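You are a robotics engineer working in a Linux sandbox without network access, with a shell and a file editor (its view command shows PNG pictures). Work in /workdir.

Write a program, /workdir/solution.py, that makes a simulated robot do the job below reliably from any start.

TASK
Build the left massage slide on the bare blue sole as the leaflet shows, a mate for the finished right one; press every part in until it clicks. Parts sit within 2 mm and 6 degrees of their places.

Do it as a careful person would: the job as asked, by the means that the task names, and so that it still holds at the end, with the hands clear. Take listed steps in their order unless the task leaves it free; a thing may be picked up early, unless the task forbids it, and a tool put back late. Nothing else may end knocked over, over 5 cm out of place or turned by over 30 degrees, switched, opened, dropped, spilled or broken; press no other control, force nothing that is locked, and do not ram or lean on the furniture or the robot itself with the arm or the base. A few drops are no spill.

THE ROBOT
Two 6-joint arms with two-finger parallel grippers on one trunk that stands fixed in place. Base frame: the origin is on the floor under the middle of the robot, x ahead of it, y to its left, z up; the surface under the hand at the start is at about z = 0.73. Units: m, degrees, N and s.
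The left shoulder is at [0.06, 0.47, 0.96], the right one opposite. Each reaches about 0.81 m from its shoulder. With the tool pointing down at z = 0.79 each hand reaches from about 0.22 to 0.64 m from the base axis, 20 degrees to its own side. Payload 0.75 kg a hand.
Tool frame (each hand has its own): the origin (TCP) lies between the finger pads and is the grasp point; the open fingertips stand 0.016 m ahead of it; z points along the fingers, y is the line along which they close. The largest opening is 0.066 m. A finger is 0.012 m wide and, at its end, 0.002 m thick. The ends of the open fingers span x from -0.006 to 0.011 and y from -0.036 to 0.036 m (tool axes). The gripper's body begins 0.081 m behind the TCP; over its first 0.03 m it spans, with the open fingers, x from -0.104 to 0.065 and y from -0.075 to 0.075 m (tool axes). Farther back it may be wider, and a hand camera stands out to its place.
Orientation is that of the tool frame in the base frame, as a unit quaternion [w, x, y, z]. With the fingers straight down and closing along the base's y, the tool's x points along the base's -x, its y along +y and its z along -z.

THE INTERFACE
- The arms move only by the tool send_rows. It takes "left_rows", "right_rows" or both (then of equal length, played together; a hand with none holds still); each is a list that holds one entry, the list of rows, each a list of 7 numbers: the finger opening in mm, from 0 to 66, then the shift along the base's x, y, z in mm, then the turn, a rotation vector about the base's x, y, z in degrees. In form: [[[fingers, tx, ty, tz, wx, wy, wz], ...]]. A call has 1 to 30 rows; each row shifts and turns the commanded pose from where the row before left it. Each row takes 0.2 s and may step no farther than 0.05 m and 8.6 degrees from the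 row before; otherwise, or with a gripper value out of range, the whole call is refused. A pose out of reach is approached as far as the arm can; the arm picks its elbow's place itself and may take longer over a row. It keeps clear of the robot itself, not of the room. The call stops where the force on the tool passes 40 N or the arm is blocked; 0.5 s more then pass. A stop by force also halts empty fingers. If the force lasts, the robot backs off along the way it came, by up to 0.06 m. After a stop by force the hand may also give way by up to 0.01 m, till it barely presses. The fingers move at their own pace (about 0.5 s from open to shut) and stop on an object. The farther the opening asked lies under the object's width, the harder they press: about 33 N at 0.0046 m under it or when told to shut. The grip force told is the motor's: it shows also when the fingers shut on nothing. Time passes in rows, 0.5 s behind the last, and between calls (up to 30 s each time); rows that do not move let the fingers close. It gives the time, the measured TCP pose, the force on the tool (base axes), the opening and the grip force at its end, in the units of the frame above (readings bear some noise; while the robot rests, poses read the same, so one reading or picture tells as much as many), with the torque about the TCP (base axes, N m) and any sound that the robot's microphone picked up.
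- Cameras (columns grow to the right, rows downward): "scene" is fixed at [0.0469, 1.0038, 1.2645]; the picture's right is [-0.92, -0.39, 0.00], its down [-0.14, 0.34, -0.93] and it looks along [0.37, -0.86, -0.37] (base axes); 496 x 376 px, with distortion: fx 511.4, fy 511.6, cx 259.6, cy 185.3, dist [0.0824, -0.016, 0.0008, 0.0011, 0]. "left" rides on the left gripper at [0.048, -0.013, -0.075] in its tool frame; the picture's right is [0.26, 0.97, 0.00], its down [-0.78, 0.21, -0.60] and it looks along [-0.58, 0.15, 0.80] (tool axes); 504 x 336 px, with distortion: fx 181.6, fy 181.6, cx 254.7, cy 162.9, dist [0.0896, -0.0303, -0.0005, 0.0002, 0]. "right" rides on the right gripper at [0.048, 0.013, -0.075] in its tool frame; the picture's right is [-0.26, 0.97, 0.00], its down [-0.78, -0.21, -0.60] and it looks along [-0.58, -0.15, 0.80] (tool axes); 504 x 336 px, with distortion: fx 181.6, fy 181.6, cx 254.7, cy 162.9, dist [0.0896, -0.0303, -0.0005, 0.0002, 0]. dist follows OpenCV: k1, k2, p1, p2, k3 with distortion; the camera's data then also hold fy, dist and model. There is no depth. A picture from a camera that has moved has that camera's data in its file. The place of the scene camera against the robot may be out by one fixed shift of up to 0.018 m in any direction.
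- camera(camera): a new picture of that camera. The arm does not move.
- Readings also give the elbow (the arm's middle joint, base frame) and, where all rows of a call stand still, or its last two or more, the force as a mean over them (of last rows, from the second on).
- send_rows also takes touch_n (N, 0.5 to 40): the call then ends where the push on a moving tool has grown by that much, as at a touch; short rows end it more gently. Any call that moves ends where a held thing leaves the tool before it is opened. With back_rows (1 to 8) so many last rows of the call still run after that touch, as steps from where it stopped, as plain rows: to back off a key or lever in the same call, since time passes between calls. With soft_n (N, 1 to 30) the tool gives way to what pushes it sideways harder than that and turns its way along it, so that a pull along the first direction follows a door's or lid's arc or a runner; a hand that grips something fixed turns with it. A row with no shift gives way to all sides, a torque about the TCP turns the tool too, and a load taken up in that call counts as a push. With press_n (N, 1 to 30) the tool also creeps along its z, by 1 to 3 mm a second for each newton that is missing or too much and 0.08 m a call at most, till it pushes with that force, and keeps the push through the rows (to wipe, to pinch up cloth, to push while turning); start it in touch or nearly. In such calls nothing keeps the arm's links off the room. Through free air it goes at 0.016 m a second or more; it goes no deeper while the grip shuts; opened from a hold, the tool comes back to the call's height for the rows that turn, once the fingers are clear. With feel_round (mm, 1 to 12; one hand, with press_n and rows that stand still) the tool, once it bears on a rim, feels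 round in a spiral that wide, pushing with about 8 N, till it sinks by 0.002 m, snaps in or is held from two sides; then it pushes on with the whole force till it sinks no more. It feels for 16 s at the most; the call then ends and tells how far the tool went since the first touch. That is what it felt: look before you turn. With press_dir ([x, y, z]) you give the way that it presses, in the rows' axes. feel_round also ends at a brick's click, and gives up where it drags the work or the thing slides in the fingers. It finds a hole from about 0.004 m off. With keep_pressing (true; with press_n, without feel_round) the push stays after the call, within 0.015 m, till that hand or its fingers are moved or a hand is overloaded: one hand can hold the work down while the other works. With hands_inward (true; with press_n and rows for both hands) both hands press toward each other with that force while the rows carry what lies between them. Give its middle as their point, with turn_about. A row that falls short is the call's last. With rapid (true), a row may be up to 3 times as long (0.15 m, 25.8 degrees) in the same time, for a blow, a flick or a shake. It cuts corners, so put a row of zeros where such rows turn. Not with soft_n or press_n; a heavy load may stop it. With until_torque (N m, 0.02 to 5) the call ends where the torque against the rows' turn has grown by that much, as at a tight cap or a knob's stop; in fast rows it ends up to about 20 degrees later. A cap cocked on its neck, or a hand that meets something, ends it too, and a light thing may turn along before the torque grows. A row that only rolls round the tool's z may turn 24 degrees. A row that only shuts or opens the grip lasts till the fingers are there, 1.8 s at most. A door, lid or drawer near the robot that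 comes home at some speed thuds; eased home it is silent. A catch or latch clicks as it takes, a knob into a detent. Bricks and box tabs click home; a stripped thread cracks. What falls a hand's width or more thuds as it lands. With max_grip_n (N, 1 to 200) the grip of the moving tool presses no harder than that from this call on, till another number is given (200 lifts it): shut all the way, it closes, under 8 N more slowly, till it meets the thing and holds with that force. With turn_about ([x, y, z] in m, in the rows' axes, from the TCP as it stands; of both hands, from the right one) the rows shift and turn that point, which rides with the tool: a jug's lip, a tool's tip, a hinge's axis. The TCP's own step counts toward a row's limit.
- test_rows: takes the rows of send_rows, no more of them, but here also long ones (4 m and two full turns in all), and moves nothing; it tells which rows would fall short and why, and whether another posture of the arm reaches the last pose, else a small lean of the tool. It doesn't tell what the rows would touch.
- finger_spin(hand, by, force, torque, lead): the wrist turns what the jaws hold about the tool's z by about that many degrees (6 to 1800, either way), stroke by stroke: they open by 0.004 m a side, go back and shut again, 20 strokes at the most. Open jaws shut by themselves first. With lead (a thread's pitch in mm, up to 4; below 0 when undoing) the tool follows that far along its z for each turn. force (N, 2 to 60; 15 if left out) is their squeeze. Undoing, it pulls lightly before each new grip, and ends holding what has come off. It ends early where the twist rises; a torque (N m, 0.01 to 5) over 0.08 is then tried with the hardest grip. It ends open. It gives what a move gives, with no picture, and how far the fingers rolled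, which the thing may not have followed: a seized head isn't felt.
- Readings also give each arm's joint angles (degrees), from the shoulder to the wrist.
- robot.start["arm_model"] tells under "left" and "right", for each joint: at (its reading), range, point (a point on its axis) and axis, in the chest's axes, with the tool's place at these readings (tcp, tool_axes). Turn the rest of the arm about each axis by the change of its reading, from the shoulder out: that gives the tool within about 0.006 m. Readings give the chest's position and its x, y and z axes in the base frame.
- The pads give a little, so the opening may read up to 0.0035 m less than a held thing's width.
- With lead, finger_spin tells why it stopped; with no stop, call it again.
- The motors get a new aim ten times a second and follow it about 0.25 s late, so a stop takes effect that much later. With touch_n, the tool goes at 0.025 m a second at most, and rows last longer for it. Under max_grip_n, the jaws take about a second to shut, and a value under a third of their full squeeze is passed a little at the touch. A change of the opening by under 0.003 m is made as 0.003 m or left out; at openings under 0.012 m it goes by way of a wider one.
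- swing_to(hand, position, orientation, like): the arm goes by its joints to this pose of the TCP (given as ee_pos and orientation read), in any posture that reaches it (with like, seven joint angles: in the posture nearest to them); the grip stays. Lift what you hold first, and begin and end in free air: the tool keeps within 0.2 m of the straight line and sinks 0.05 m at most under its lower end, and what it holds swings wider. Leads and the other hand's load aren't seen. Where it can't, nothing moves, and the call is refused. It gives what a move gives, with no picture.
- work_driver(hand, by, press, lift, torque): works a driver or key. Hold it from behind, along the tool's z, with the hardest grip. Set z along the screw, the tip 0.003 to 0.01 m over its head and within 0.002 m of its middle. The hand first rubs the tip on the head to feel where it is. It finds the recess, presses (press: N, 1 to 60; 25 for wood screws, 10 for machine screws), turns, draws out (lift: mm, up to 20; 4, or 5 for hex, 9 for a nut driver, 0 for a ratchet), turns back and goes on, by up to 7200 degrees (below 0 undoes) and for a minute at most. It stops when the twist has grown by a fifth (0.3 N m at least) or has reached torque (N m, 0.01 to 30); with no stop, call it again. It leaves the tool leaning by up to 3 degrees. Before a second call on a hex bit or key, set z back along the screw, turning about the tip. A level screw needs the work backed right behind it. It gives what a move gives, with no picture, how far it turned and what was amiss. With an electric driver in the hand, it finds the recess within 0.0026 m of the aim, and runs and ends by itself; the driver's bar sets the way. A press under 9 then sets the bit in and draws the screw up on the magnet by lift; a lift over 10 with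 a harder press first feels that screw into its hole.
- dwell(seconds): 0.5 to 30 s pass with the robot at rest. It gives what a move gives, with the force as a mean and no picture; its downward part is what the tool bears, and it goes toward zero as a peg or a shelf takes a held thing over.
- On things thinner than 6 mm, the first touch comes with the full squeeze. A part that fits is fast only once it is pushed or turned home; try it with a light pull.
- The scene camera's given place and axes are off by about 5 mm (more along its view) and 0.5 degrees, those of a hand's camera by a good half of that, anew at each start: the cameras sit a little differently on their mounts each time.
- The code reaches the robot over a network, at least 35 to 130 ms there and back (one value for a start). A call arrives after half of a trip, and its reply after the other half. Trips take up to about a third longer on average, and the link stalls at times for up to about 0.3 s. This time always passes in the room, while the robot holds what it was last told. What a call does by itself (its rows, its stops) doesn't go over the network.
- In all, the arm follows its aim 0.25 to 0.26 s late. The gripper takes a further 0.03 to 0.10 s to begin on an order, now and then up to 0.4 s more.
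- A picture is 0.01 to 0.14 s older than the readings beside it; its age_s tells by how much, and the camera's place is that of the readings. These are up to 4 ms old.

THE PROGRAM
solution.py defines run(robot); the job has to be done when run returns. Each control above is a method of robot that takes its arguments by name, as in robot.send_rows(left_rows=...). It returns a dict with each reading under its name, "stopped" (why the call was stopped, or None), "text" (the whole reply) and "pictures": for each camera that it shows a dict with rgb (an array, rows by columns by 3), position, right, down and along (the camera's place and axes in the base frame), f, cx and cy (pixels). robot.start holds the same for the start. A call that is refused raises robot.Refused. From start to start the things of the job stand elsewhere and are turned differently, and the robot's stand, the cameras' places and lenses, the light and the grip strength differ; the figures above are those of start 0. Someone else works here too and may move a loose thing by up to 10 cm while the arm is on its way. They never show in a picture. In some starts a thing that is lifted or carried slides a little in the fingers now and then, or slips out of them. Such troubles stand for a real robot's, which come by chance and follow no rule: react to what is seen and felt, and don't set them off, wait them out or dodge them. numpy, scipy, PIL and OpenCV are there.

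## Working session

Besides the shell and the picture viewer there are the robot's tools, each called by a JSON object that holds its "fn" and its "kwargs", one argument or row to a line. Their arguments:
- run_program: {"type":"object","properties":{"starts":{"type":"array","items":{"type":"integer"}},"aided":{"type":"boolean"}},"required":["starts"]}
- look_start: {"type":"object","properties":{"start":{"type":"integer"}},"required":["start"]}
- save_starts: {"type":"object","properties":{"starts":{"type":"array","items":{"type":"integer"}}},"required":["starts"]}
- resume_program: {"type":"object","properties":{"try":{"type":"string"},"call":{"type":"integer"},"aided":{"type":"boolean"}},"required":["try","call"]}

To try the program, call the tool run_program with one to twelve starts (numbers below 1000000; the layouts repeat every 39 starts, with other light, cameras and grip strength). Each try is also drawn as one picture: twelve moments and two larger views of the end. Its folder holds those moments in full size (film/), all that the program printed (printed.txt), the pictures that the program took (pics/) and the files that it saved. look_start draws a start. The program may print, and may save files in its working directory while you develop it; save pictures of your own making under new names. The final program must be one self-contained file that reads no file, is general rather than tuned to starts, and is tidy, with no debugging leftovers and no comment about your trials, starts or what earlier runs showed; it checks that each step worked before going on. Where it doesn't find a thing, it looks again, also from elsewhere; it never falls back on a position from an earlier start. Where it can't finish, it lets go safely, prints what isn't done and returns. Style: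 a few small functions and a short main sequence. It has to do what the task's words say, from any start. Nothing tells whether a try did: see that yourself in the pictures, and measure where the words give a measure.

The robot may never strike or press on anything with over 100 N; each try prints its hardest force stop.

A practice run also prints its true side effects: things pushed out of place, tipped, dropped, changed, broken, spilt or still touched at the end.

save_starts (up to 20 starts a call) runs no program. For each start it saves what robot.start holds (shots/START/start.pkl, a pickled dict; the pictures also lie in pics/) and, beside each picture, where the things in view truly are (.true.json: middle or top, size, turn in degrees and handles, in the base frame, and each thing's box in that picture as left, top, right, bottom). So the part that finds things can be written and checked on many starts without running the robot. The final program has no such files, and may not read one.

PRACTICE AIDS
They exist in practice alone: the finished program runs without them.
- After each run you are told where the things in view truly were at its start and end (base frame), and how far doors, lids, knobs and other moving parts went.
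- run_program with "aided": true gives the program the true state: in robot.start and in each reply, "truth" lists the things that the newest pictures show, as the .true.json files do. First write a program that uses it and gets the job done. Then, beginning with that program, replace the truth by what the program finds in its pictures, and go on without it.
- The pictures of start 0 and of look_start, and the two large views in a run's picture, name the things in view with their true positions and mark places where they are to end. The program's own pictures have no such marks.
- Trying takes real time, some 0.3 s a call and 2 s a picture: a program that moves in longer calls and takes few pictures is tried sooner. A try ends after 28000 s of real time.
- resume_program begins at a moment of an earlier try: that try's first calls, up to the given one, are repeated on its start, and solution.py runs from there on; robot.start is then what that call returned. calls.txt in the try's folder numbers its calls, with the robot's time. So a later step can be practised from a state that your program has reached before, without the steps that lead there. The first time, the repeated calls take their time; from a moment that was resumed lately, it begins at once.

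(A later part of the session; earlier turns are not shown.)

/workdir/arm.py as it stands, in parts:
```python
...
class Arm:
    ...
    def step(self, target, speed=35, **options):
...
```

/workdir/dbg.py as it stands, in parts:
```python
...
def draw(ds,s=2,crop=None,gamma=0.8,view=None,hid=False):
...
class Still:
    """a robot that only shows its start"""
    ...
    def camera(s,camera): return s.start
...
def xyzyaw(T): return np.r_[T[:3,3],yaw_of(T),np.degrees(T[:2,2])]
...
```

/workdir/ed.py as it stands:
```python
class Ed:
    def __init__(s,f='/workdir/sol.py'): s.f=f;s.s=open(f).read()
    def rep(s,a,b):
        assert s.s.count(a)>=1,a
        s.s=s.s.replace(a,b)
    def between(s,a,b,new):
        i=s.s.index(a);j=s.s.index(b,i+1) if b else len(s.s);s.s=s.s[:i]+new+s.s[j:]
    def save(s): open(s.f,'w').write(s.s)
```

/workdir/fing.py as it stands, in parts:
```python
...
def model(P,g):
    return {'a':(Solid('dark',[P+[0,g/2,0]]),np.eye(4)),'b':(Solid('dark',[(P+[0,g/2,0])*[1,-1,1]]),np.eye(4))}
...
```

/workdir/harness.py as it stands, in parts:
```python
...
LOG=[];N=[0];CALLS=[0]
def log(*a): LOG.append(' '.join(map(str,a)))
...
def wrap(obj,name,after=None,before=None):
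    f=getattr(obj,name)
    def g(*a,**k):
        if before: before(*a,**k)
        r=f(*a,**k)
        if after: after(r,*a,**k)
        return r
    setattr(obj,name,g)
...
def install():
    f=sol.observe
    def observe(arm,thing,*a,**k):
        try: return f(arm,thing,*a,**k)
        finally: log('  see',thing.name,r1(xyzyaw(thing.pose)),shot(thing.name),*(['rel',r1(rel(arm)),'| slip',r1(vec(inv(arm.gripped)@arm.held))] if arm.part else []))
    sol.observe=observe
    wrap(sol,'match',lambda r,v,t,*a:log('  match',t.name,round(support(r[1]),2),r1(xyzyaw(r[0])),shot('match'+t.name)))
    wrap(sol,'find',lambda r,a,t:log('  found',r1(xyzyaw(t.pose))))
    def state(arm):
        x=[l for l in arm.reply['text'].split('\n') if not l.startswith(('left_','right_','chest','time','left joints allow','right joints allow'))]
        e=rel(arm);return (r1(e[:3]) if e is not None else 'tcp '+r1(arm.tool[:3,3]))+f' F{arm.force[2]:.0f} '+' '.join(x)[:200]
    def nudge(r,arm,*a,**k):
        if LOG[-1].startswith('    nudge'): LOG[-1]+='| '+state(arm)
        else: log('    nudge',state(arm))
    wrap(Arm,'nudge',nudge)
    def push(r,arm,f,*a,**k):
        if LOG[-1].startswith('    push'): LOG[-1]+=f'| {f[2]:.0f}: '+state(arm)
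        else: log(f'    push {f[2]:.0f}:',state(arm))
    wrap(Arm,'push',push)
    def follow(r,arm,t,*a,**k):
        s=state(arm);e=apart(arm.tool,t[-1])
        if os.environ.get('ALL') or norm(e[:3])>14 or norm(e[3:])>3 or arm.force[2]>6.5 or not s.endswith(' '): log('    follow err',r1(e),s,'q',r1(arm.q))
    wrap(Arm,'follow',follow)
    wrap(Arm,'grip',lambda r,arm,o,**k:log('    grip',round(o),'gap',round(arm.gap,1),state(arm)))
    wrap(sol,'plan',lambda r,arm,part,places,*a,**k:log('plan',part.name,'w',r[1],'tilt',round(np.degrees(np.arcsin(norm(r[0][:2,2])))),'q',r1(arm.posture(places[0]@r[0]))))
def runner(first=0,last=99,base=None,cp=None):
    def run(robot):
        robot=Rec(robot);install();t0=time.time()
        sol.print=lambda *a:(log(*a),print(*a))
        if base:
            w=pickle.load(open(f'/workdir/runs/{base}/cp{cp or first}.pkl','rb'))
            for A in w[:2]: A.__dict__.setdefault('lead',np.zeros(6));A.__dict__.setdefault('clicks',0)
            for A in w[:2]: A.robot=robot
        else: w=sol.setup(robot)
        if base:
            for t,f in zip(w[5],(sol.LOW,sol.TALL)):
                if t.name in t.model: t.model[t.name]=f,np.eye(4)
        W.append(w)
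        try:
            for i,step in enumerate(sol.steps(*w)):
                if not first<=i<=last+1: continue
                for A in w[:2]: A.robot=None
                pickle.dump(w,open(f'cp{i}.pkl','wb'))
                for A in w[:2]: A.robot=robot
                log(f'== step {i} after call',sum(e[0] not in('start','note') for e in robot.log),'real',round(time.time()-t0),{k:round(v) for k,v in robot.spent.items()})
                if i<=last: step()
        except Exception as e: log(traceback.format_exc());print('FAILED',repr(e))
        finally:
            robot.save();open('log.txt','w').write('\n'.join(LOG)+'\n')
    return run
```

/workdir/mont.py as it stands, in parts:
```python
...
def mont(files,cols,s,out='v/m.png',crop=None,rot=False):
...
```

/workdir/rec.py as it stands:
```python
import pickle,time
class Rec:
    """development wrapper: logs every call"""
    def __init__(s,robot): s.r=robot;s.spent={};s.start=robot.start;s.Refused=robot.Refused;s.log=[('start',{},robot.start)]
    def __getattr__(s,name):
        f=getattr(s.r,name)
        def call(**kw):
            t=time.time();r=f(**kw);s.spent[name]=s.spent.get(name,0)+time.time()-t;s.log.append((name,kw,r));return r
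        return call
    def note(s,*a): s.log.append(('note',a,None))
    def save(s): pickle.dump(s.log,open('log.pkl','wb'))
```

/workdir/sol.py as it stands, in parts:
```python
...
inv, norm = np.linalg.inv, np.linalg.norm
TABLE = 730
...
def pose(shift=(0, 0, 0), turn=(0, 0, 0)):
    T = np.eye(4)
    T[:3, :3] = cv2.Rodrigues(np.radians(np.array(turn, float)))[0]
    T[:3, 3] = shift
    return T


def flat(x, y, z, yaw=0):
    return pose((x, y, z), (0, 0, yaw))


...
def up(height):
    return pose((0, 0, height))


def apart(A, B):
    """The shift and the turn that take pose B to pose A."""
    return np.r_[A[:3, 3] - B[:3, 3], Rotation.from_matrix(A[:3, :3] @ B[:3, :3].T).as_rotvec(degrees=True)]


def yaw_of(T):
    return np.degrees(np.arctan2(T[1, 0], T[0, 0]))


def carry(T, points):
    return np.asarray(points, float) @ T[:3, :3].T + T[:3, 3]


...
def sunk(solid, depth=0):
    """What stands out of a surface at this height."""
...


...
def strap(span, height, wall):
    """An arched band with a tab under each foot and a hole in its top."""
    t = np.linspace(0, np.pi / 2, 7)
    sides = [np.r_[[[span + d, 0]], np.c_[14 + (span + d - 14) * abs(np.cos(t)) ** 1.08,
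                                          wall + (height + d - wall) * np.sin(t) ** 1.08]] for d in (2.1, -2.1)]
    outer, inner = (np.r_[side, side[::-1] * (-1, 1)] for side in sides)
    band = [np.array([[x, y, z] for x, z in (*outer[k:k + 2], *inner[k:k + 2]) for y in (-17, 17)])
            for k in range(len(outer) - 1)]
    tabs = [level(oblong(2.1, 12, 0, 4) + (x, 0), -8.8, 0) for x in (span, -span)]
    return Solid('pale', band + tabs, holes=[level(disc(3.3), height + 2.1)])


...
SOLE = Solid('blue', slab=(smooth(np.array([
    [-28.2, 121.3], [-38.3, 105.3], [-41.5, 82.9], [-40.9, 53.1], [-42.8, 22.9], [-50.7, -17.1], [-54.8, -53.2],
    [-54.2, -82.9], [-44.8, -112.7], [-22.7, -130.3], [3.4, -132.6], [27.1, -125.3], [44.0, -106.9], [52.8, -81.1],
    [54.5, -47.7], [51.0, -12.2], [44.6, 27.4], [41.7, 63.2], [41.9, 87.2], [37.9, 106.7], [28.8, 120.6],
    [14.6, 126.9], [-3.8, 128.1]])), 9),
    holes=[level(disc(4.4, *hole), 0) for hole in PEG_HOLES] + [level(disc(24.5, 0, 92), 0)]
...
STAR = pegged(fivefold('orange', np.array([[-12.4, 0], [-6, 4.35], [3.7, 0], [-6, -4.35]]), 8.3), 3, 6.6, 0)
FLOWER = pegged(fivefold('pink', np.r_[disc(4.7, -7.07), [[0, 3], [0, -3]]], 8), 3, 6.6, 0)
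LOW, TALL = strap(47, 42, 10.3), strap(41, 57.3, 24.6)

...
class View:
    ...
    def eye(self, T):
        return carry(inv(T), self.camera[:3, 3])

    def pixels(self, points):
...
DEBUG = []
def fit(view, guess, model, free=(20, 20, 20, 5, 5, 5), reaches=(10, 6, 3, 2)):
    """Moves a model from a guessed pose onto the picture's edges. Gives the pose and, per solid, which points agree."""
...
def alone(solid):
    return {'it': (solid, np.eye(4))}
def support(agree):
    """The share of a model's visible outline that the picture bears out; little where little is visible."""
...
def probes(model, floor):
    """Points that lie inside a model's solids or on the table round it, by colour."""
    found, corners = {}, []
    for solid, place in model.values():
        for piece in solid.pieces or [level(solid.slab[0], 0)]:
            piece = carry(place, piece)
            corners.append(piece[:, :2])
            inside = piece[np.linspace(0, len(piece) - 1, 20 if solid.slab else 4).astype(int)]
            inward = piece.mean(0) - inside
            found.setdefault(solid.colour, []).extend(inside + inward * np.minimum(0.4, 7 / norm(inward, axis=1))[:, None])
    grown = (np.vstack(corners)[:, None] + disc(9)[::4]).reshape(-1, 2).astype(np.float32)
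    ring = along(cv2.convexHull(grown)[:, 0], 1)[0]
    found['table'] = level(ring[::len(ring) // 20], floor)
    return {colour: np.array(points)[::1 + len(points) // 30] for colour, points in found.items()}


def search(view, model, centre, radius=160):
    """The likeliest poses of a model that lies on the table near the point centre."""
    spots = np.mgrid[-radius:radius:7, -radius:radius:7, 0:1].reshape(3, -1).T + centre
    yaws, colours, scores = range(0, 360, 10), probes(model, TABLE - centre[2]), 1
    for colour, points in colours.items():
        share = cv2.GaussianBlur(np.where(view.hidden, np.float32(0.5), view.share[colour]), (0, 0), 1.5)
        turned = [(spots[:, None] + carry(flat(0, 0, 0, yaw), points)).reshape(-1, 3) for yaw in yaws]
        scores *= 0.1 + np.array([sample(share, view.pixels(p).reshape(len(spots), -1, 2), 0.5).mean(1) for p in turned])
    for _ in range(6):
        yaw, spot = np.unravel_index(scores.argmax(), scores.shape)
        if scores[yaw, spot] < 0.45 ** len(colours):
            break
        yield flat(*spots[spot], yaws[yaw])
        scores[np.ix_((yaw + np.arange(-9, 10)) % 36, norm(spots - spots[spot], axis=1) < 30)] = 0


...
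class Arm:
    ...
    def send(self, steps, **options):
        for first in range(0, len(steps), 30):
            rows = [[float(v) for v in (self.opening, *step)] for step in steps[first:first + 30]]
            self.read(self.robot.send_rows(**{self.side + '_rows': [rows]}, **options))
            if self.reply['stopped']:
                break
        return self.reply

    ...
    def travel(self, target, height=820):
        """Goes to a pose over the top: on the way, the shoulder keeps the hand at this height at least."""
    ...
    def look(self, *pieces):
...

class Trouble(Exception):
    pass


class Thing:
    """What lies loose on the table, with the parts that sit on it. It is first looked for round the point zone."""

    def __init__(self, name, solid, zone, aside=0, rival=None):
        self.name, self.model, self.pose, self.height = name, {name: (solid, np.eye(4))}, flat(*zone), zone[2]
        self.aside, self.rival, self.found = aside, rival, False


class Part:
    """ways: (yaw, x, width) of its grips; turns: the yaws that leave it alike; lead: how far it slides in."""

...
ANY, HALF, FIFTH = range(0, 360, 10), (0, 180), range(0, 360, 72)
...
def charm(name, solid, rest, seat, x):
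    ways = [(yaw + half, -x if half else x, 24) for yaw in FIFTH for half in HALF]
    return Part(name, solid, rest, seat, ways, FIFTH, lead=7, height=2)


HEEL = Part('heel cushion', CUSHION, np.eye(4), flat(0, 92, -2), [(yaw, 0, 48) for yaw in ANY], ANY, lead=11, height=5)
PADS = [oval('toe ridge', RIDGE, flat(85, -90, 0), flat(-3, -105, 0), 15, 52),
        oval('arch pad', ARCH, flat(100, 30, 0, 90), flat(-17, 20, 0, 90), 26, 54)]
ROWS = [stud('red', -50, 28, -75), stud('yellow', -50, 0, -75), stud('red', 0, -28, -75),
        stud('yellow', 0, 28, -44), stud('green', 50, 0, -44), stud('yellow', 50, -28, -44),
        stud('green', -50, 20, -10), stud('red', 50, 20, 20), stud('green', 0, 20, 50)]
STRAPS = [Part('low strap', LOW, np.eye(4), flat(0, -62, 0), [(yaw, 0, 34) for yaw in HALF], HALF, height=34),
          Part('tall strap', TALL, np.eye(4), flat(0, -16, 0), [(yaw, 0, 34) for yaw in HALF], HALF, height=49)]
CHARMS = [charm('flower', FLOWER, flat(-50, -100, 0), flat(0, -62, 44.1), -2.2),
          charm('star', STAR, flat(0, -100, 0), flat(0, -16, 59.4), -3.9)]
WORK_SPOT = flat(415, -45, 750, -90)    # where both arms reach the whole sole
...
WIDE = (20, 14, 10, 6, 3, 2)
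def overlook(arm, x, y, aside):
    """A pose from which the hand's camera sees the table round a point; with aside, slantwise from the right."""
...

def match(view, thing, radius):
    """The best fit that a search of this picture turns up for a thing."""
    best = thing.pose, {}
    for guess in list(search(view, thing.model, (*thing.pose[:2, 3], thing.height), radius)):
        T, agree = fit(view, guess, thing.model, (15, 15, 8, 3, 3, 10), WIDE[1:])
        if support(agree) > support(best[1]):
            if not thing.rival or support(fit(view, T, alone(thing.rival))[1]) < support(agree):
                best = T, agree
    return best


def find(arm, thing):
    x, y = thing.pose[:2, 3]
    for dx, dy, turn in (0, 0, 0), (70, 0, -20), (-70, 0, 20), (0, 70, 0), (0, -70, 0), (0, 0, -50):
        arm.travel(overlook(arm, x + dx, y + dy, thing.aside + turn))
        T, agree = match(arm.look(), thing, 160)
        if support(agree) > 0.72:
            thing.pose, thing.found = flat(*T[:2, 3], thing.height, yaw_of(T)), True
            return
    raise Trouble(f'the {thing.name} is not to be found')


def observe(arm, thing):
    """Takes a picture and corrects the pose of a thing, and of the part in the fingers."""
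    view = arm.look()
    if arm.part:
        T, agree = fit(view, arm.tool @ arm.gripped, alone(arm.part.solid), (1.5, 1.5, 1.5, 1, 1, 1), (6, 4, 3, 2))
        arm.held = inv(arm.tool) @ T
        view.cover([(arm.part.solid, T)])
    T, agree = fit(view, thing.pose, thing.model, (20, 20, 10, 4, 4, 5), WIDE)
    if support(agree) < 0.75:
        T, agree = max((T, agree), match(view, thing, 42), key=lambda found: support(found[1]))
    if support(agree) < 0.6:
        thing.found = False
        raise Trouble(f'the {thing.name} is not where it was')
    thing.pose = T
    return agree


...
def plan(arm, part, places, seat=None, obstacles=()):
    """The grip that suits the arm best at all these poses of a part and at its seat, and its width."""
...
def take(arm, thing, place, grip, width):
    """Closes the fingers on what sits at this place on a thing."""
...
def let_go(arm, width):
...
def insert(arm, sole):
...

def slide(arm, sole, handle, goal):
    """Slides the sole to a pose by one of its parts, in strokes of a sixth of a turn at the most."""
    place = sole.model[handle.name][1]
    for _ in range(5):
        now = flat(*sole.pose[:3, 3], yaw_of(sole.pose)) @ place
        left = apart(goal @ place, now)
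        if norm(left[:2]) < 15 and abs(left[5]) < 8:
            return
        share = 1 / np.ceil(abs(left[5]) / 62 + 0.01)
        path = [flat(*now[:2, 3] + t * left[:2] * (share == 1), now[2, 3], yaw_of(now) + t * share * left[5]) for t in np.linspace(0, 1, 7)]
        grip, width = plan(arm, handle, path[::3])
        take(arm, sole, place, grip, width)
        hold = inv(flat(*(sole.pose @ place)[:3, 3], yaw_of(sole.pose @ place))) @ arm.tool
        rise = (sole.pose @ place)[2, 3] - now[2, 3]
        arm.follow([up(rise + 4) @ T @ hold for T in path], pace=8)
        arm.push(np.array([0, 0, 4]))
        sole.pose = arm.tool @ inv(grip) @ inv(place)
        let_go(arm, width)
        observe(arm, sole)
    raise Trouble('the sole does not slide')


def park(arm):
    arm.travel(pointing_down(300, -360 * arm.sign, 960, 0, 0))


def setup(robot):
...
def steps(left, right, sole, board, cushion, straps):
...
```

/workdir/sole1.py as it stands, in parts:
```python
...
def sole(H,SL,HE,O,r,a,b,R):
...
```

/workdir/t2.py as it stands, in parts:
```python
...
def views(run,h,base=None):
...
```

View /workdir/runs/023_start0/film.png

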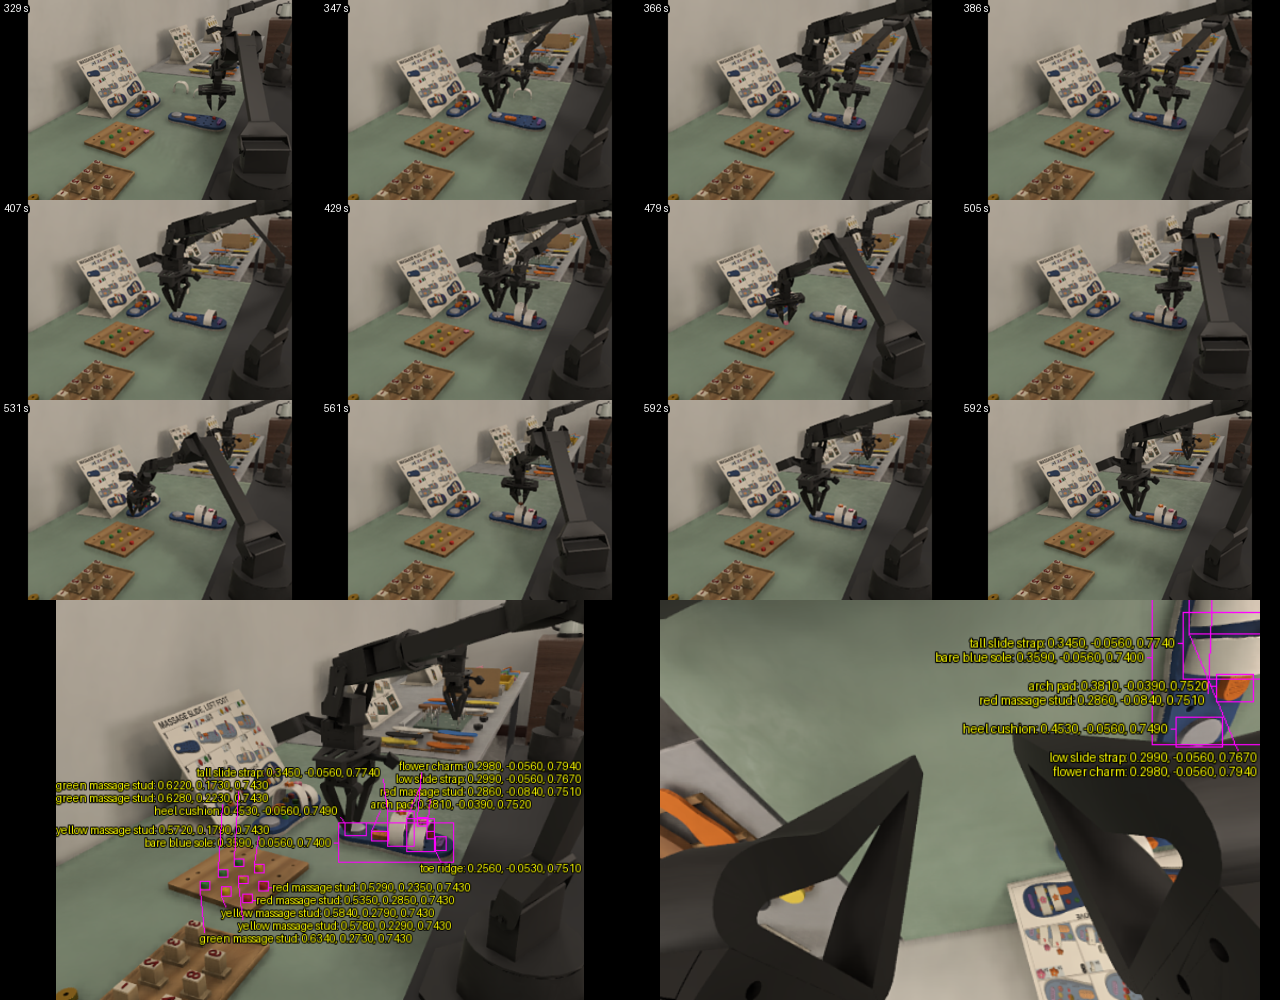

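```bash
cd /workdir; cat > z5.py <<'E'
from t2 import *
V=views('023_start0','left','021_start0');W=views('023_start0','right','021_start0')
w=pickle.load(open('runs/023_start0/cp20.pkl','rb'));sole=w[2]
print(len(V),len(W))
ims=[]
def show(v,T,m,c,r=(110,90)):
    T,a=fit(v,T,m,reaches=WIDE);print(xyzyaw(T),{k[:5]:round(float(x.mean()),2) for k,x in a.items()});u=v.pixels(carry(T,[c]))[0].astype(int)
    x0,y0=np.clip(u-r,0,(504-2*r[0],336-2*r[1]));ims.append(draw(DEBUG[-1],s=2,crop=(x0,y0,x0+2*r[0],y0+2*r[1]),gamma=1))
m={k:v for k,v in sole.model.items() if k not in('star','flower')}
show(W[9][0],flat(558.9,-393,736,1.5),alone(TALL),(0,0,40))
show(W[10][0],flat(559,-391,736,1.5),alone(TALL),(0,0,40))
show(W[-1][0],flat(365.7,-57,747.6,-90),m,(0,-20,30))
show(V[4][0],flat(356.4,-64,750,-89.3),m,(0,-40,30))
show(V[7][0],flat(358,-64.5,749.3,-89.3),{k:v for k,v in sole.model.items() if k!='star'},(0,-40,30))
show(V[-1][0],flat(359.9,-63.4,752,-88.4),sole.model,(0,-40,30))
mont(ims,3,1)
E
python z5.py
```

```text
16 16
[ 558.92 -393.12  735.93    1.51   -1.24    4.38] {'it': 0.87}
[ 559.08 -390.73  736.05    1.64   -1.75    3.55] {'it': 0.81}
[365.69 -56.95 747.63 -90.23  -3.06   1.47] {'sole': 0.97, 'heel ': 0.58, 'toe r': 0.41, 'arch ': 1.0, 'red s': 0.0, 'low s': 0.89, 'tall ': 0.57}
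[356.46 -64.01 748.47 -89.32   0.57   1.94] {'sole': 0.78, 'heel ': 0.83, 'toe r': 0.71, 'arch ': 0.11, 'red s': 0.97, 'low s': 0.62, 'tall ': 0.35}
[358.04 -64.48 749.31 -89.31   0.03   1.58] {'sole': 0.98, 'heel ': 1.0, 'toe r': 0.97, 'arch ': 0.2, 'red s': 1.0, 'low s': 0.65, 'tall ': 0.43, 'flowe': 0.95}
[359.9  -63.35 752.12 -88.45  -0.57   2.4 ] {'sole': 0.97, 'heel ': 0.53, 'toe r': 0.46, 'arch ': 0.65, 'low s': 0.92, 'tall ': 0.52, 'flowe': 0.96, 'star': 0.92}
```

View /workdir/v/m.png

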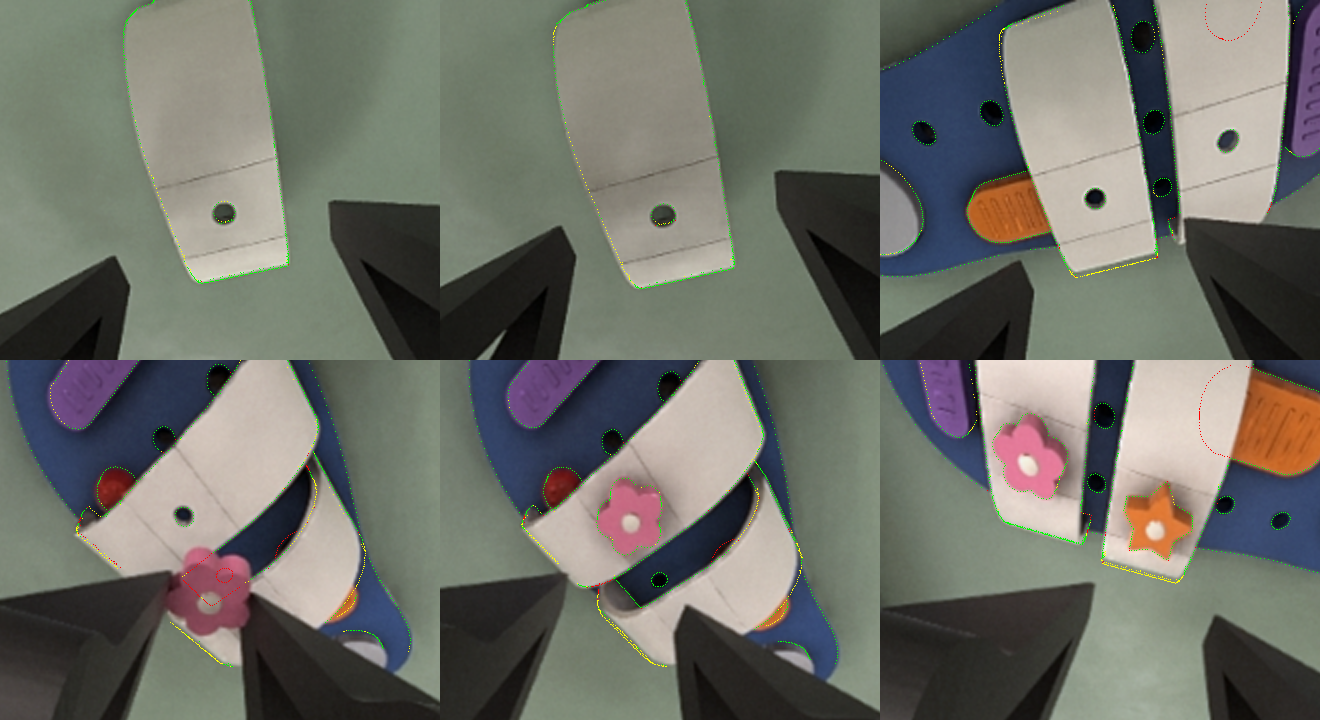

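```bash
cd /workdir; python - <<'E'
from ed import Ed
e=Ed()
e.rep("key=lambda name: -norm(view.eye(T @ model[name][1])))","key=lambda name: -norm(view.eye(T @ model[name][1] @ up(model[name][0].top))))")
e.rep("""        self.colour, self.pieces, self.slab, self.holes = colour, pieces, slab, holes
""","""        self.colour, self.pieces, self.slab, self.holes = colour, pieces, slab, holes
        self.top = max((piece[:, 2].max() for piece in pieces), default=0)
""")
e.rep("def strap(span, height, wall):","def strap(span, height, wall, p=1.08, q=1.08, h=2.1):")
e.rep("abs(np.cos(t)) ** 1.08","abs(np.cos(t)) ** p");e.rep("np.sin(t) ** 1.08]] for d in (2.1, -2.1)]","np.sin(t) ** q]] for d in (h, -h)]");e.rep("height + 2.1)]","height + h)]")
e.save()
E
cat > z5.py <<'E'
from t2 import *
from scipy.optimize import least_squares
V=views('023_start0','left','021_start0');W=views('023_start0','right','021_start0');X=views('021_start0','right')
E=np.eye(4)
def model(lo,ta,fl=False,st=False):
    m={'sole':(SOLE,E),'low':(sunk(lo),STRAPS[0].seat)}
    m.update({p.name:(sunk(p.solid,max(-p.seat[2,3],0)),p.seat) for p in [HEEL]+PADS+ROWS[:1]})
    if ta: m['tall']=sunk(ta),STRAPS[1].seat
    if fl: m['f']=sunk(FLOWER),CHARMS[0].seat
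    if st: m['s']=sunk(STAR),CHARMS[1].seat
    return m
S=[(W[7][0],flat(368.7,-51.2,752.8,-90.5),(0,0,0)),(W[-1][0],flat(365.7,-57,747.6,-90),(1,0,0)),(V[7][0],flat(358,-64.5,749.3,-89.3),(1,1,0)),(V[-1][0],flat(359.9,-63.4,752,-88.4),(1,1,1))]
S=[(v,fit(v,T,model(LOW,TALL if k[0] else None,*k[1:]),reaches=WIDE)[0],k) for v,T,k in S]
loose=[(X[2][0],flat(405.8,-366.9,729.2,9.8),0),(X[3][0],flat(545.8,-392,718.9,1),1),(W[0][0],flat(423.9,-361.2,740.3,11.6),0),(W[1][0],flat(422.4,-357.3,740,11.6),0),(W[8][0],flat(561.7,-391.7,736.6,1.7),1),(W[9][0],flat(558.9,-393,736,1.5),1)]
loose=[(v,fit(v,T@pose(turn=(-4,0,0)) if i<2 else T,alone((LOW,TALL)[k]),reaches=WIDE)[0],k) for i,(v,T,k) in enumerate(loose)]
def cost(lo,ta,show=False):
    c=[]
    for v,T,k in S:
        T,a=fit(v,T,model(lo,ta if k[0] else None,*k[1:]),reaches=(4,2));d=DEBUG.pop();c.append(np.mean(np.minimum(np.where(d['seen'],d['r'],9)**2,3)))
    for v,T,k in loose:
        T,a=fit(v,T,alone((lo,ta)[k]),reaches=(4,2));d=DEBUG.pop();c.append(np.mean(np.minimum(np.where(d['seen'],d['r'],9)**2,3)))
    if show: print(np.round(c,2))
    return sum(c)
p=np.array([47,42,10.3,41,57.3,24.6,1.08,1.08,2.1]);steps=np.array([.3,.4,1.5,.3,.5,1.5,.05,.05,.15])
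f=lambda p,**k:cost(strap(*p[:3],*p[6:]),strap(*p[3:6],*p[6:]),**k)
best=f(p,show=True)
for it in range(4):
    for i in (4,5,3,1,2,0,6,7,8):
        for sg in (-1,1):
            moved=False
            while True:
                q=p.copy();q[i]+=sg*steps[i]/(1+it//2);c=f(q)
                if c<best-1e-3: best,p,moved=c,q,True
                else: break
            if moved: break
    print(p,best)
f(p,show=True)
E
time python z5.py
```

```text
[0.26 0.68 0.96 0.6  0.33 0.5  0.16 0.28 0.28 0.44]
[47.   41.2  13.3  41.3  56.8  14.1   1.08  1.08  2.1 ] 2.477962379516504
[47.   41.2  13.3  41.3  56.8  14.1   1.08  1.08  2.1 ] 2.477962379516504
[47.   41.4  13.3  41.3  56.8  14.1   1.08  1.08  2.1 ] 2.4590473869614797
[47.   41.4  13.3  41.3  56.8  14.1   1.08  1.08  2.1 ] 2.4590473869614797
[0.26 0.29 0.37 0.35 0.28 0.36 0.1  0.13 0.19 0.13]
real	0m59.784s
user	0m59.416s
sys	0m0.508s
```

```bash
cd /workdir; python - <<'E'
from ed import Ed
e=Ed()
e.between("def strap(span","    outer, inner",'''def strap(span, height):
    """An arched band with a tab under each foot and a hole in its top."""
    t = np.linspace(0, np.pi / 2, 7)
    sides = [np.r_[[[span + d, 0]], np.c_[14 + (span + d - 14) * abs(np.cos(t)) ** 1.08,
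                                          13.7 + (height + d - 13.7) * np.sin(t) ** 1.08]] for d in (2.1, -2.1)]
''')
e.rep("height + h)]","height + 2.1)]")
e.rep("strap(47, 42, 10.3), strap(41, 57.3, 24.6)","strap(47, 41.4), strap(41.1, 56.8)")
e.rep("flat(0, -62, 44.1)","flat(0, -62, LOW.top)");e.rep("flat(0, -16, 59.4)","flat(0, -16, TALL.top)")
e.rep("return Part(name, solid, rest, seat, ways, FIFTH, lead=7","return Part(name, solid, rest, seat, ways, [0], lead=7")
e.between("def search(view","    for colour, points",'''def search(view, model, guess, radius, turn):
    """The likeliest poses of a model that lies on the table, within a distance and a turn of a guess."""
    spots = np.mgrid[-radius:radius + 1:7, -radius:radius + 1:7, 0:1].reshape(3, -1).T + guess[:3, 3]
    yaws, colours, scores = yaw_of(guess) + np.arange(-turn, turn + 1, 10), probes(model, TABLE - guess[2, 3]), 1
''')
e.rep("scores[np.ix_((yaw + np.arange(-9, 10)) % 36, norm(","scores[np.ix_(abs(yaws - yaws[yaw]) < 45, norm(")
e.rep("def match(view, thing, radius):","def match(view, thing, radius, turn):")
e.rep("search(view, thing.model, (*thing.pose[:2, 3], thing.height), radius)","search(view, thing.model, thing.upright(thing.pose), radius, turn)")
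e.rep("match(arm.look(), thing, 160)","match(arm.look(), thing, 160, 90)");e.rep("match(view, thing, 42)","match(view, thing, 42, 10)")
e.rep("flat(*T[:2, 3], thing.height, yaw_of(T)), True","thing.upright(T), True")
e.rep("""        self.aside, self.rival, self.found = aside, rival, False
""","""        self.aside, self.rival, self.found = aside, rival, False

    def upright(self, T):
        return flat(*T[:2, 3], self.height, yaw_of(T))
""")
e.between("def slide(arm","def park(",'''def slide(arm, sole, handle, goal):
    """Slides the sole to a pose by one of its parts, in strokes that swing it round its heel."""
    place = sole.model[handle.name][1]
    for _ in range(5):
        heel = sole.upright(sole.pose) @ HEEL.seat
        left = apart(goal @ HEEL.seat, heel)
        if norm(left[:2]) < 15 and abs(left[5]) < 8:
            return
        share = 1 / np.ceil(abs(left[5]) / 62 + 0.01)
        path = [flat(*heel[:3, 3] + t * left[:3] * (share == 1), yaw_of(heel) + t * share * left[5]) @ inv(HEEL.seat)
                for t in np.linspace(0, 1, 7)]
        grip, width = plan(arm, handle, [T @ place for T in path[::3]])
        take(arm, sole, place, grip, width)
        start = flat(*(sole.pose @ place)[:3, 3], yaw_of(sole.pose @ place))
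        hold, rise = inv(start) @ arm.tool, start[2, 3] - (path[0] @ place)[2, 3]
        arm.follow([up(rise + 4) @ T @ place @ hold for T in path], pace=8)
        arm.push(np.array([0, 0, 4]))
        sole.pose = arm.tool @ inv(grip) @ inv(place)
        let_go(arm, width)
        observe(arm, sole)
    raise Trouble('the sole does not slide')


''')
e.rep("""            if self.reply['stopped']:
                break
""","""            if self.part and self.gap < self.width - 6:
                raise Dropped(f'the {self.part.name} has slipped out')
            if self.reply['stopped']:
                break
""")
e.rep("class Trouble(Exception):\n    pass\n","class Trouble(Exception):\n    pass\n\n\nclass Dropped(Exception):\n    pass\n")
e.s+="""    yield lambda: (slide(right, sole, STRAPS[1], home[0]), park(right))
"""
e.save()
h=Ed('/workdir/harness.py')
h.between("        if base:\n            for t,f","        W.append","")
h.rep("    wrap(Arm,'follow',follow)\n","""    wrap(Arm,'follow',follow)
    wrap(Arm,'travel',lambda r,arm,t,*a:follow(r,arm,[t]))
    wrap(Arm,'read',lambda r,arm,x:x.get('stopped') and log('    STOPPED',x['stopped'],'|',state(arm),'gap',round(arm.gap,1)))
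""")
h.rep("        except Exception as e: log(","""        except sol.Dropped as e:
            log('DROP',repr(e));print('DROP',e);A=[A for A in w[:2] if A.part][0];A.part=None;A.grip(66);A.look();robot.camera(camera='scene')
            x,y=A.tool[:2,3];A.travel(overlook(A,x,y,0));A.look()
        except Exception as e: log(""")
h.rep("sol.print=lambda *a:(log(*a),print(*a))","sol.print=lambda *a:(log(*a),a[0]=='DONE' or print(*a))")
h.rep("        finally:\n            robot.save()","        finally:\n            print('done',sum(l.startswith('DONE') for l in LOG),'real',round(time.time()-t0));robot.save()")
h.rep("                if i<=last: step()","                open('log.txt','w').write('\\n'.join(LOG)+'\\n')\n                if i<=last: step()")
h.save()
E
python z2.py | cut -c1-330 | tail -4; cat > solution.py <<'E'
import sys; sys.path.insert(0,'/workdir')
import harness
run=harness.runner()
E
cat > z6.py <<'E'
from t2 import *
ims=[]
for s in (7,20,36,14):
    W=views(f'020_start{s}','right')
    L=setup(Still(pickle.load(open(f'runs/020_start{s}/log.pkl','rb'))[0][2]))
    print(s,len(W),[(round(support(m[1]),2),xyzyaw(m[0])[:4].round()) for m in [match(W[1][0],L[2],160,90)]])
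E
python z6.py
```

```text
20 heel  0.9/1.8 t20 w48 [  4.  44. -11.] [-2. 48.  4.] | toe r 4.3/5.0 t30 w15 [-13.  40.  25.] [ 34.  28. -58.] | arch  3.4/1.3 t30 w54 [-4. 36.  7.] [ 30.  44. -62.] | flowe 0.6/0.4 t15 w24 [-17.  52.  69.] [-2. 54.  8.] | star 1.2/0.5 t25 w24 [-27.  53.  75.] [-2. 42.  4.] | green 1.3/3.7 t30 w17 [-31.  42.  63.] [-3. 38.  5
36 heel  6.3/2.4 t20 w48 [ 3. 53. -9.] [-1. 49.  4.] | toe r 0.4/0.3 t10 w15 [-8. 55. 48.] [  6.  55. -31.] | arch  2.1/3.5 t30 w26 [  43.   44. -102.] [-32.  57.  77.] | flowe 1.4/0.4 t15 w24 [-19.  54. 107.] [-2. 54.  8.] | star 1.4/0.9 t20 w24 [-24.  58. 105.] [-1. 52.  4.] | green 2.0/3.7 t30 w17 [-39.  53. 114.] [-3. 38.  5
5 heel  0.3/0.5 t15 w48 [-1. 47.  3.] [-15.  46.  55.] | toe r 0.2/0.3 t10 w15 [-8. 52. 42.] [  6.  55. -31.] | arch  1.8/3.5 t30 w26 [  40.   50. -105.] [-32.  57.  77.] | flowe 1.4/0.4 t15 w24 [-20.  49. 102.] [-2. 54.  8.] | star 1.3/0.9 t20 w24 [-25.  53. 101.] [-1. 52.  4.] | green 2.0/3.7 t30 w17 [-38.  55. 116.] [-3. 38. 
13.047855615615845
7 4 [(np.float64(0.99), array([477., -82., 750.,  26.]))]
20 4 [(np.float64(0.96), array([471., -94., 754., -17.]))]
36 4 [(np.float64(0.99), array([470., -83., 746.,  -2.]))]
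14 4 [(np.float64(0.98), array([ 483., -129.,  747.,    2.]))]
```

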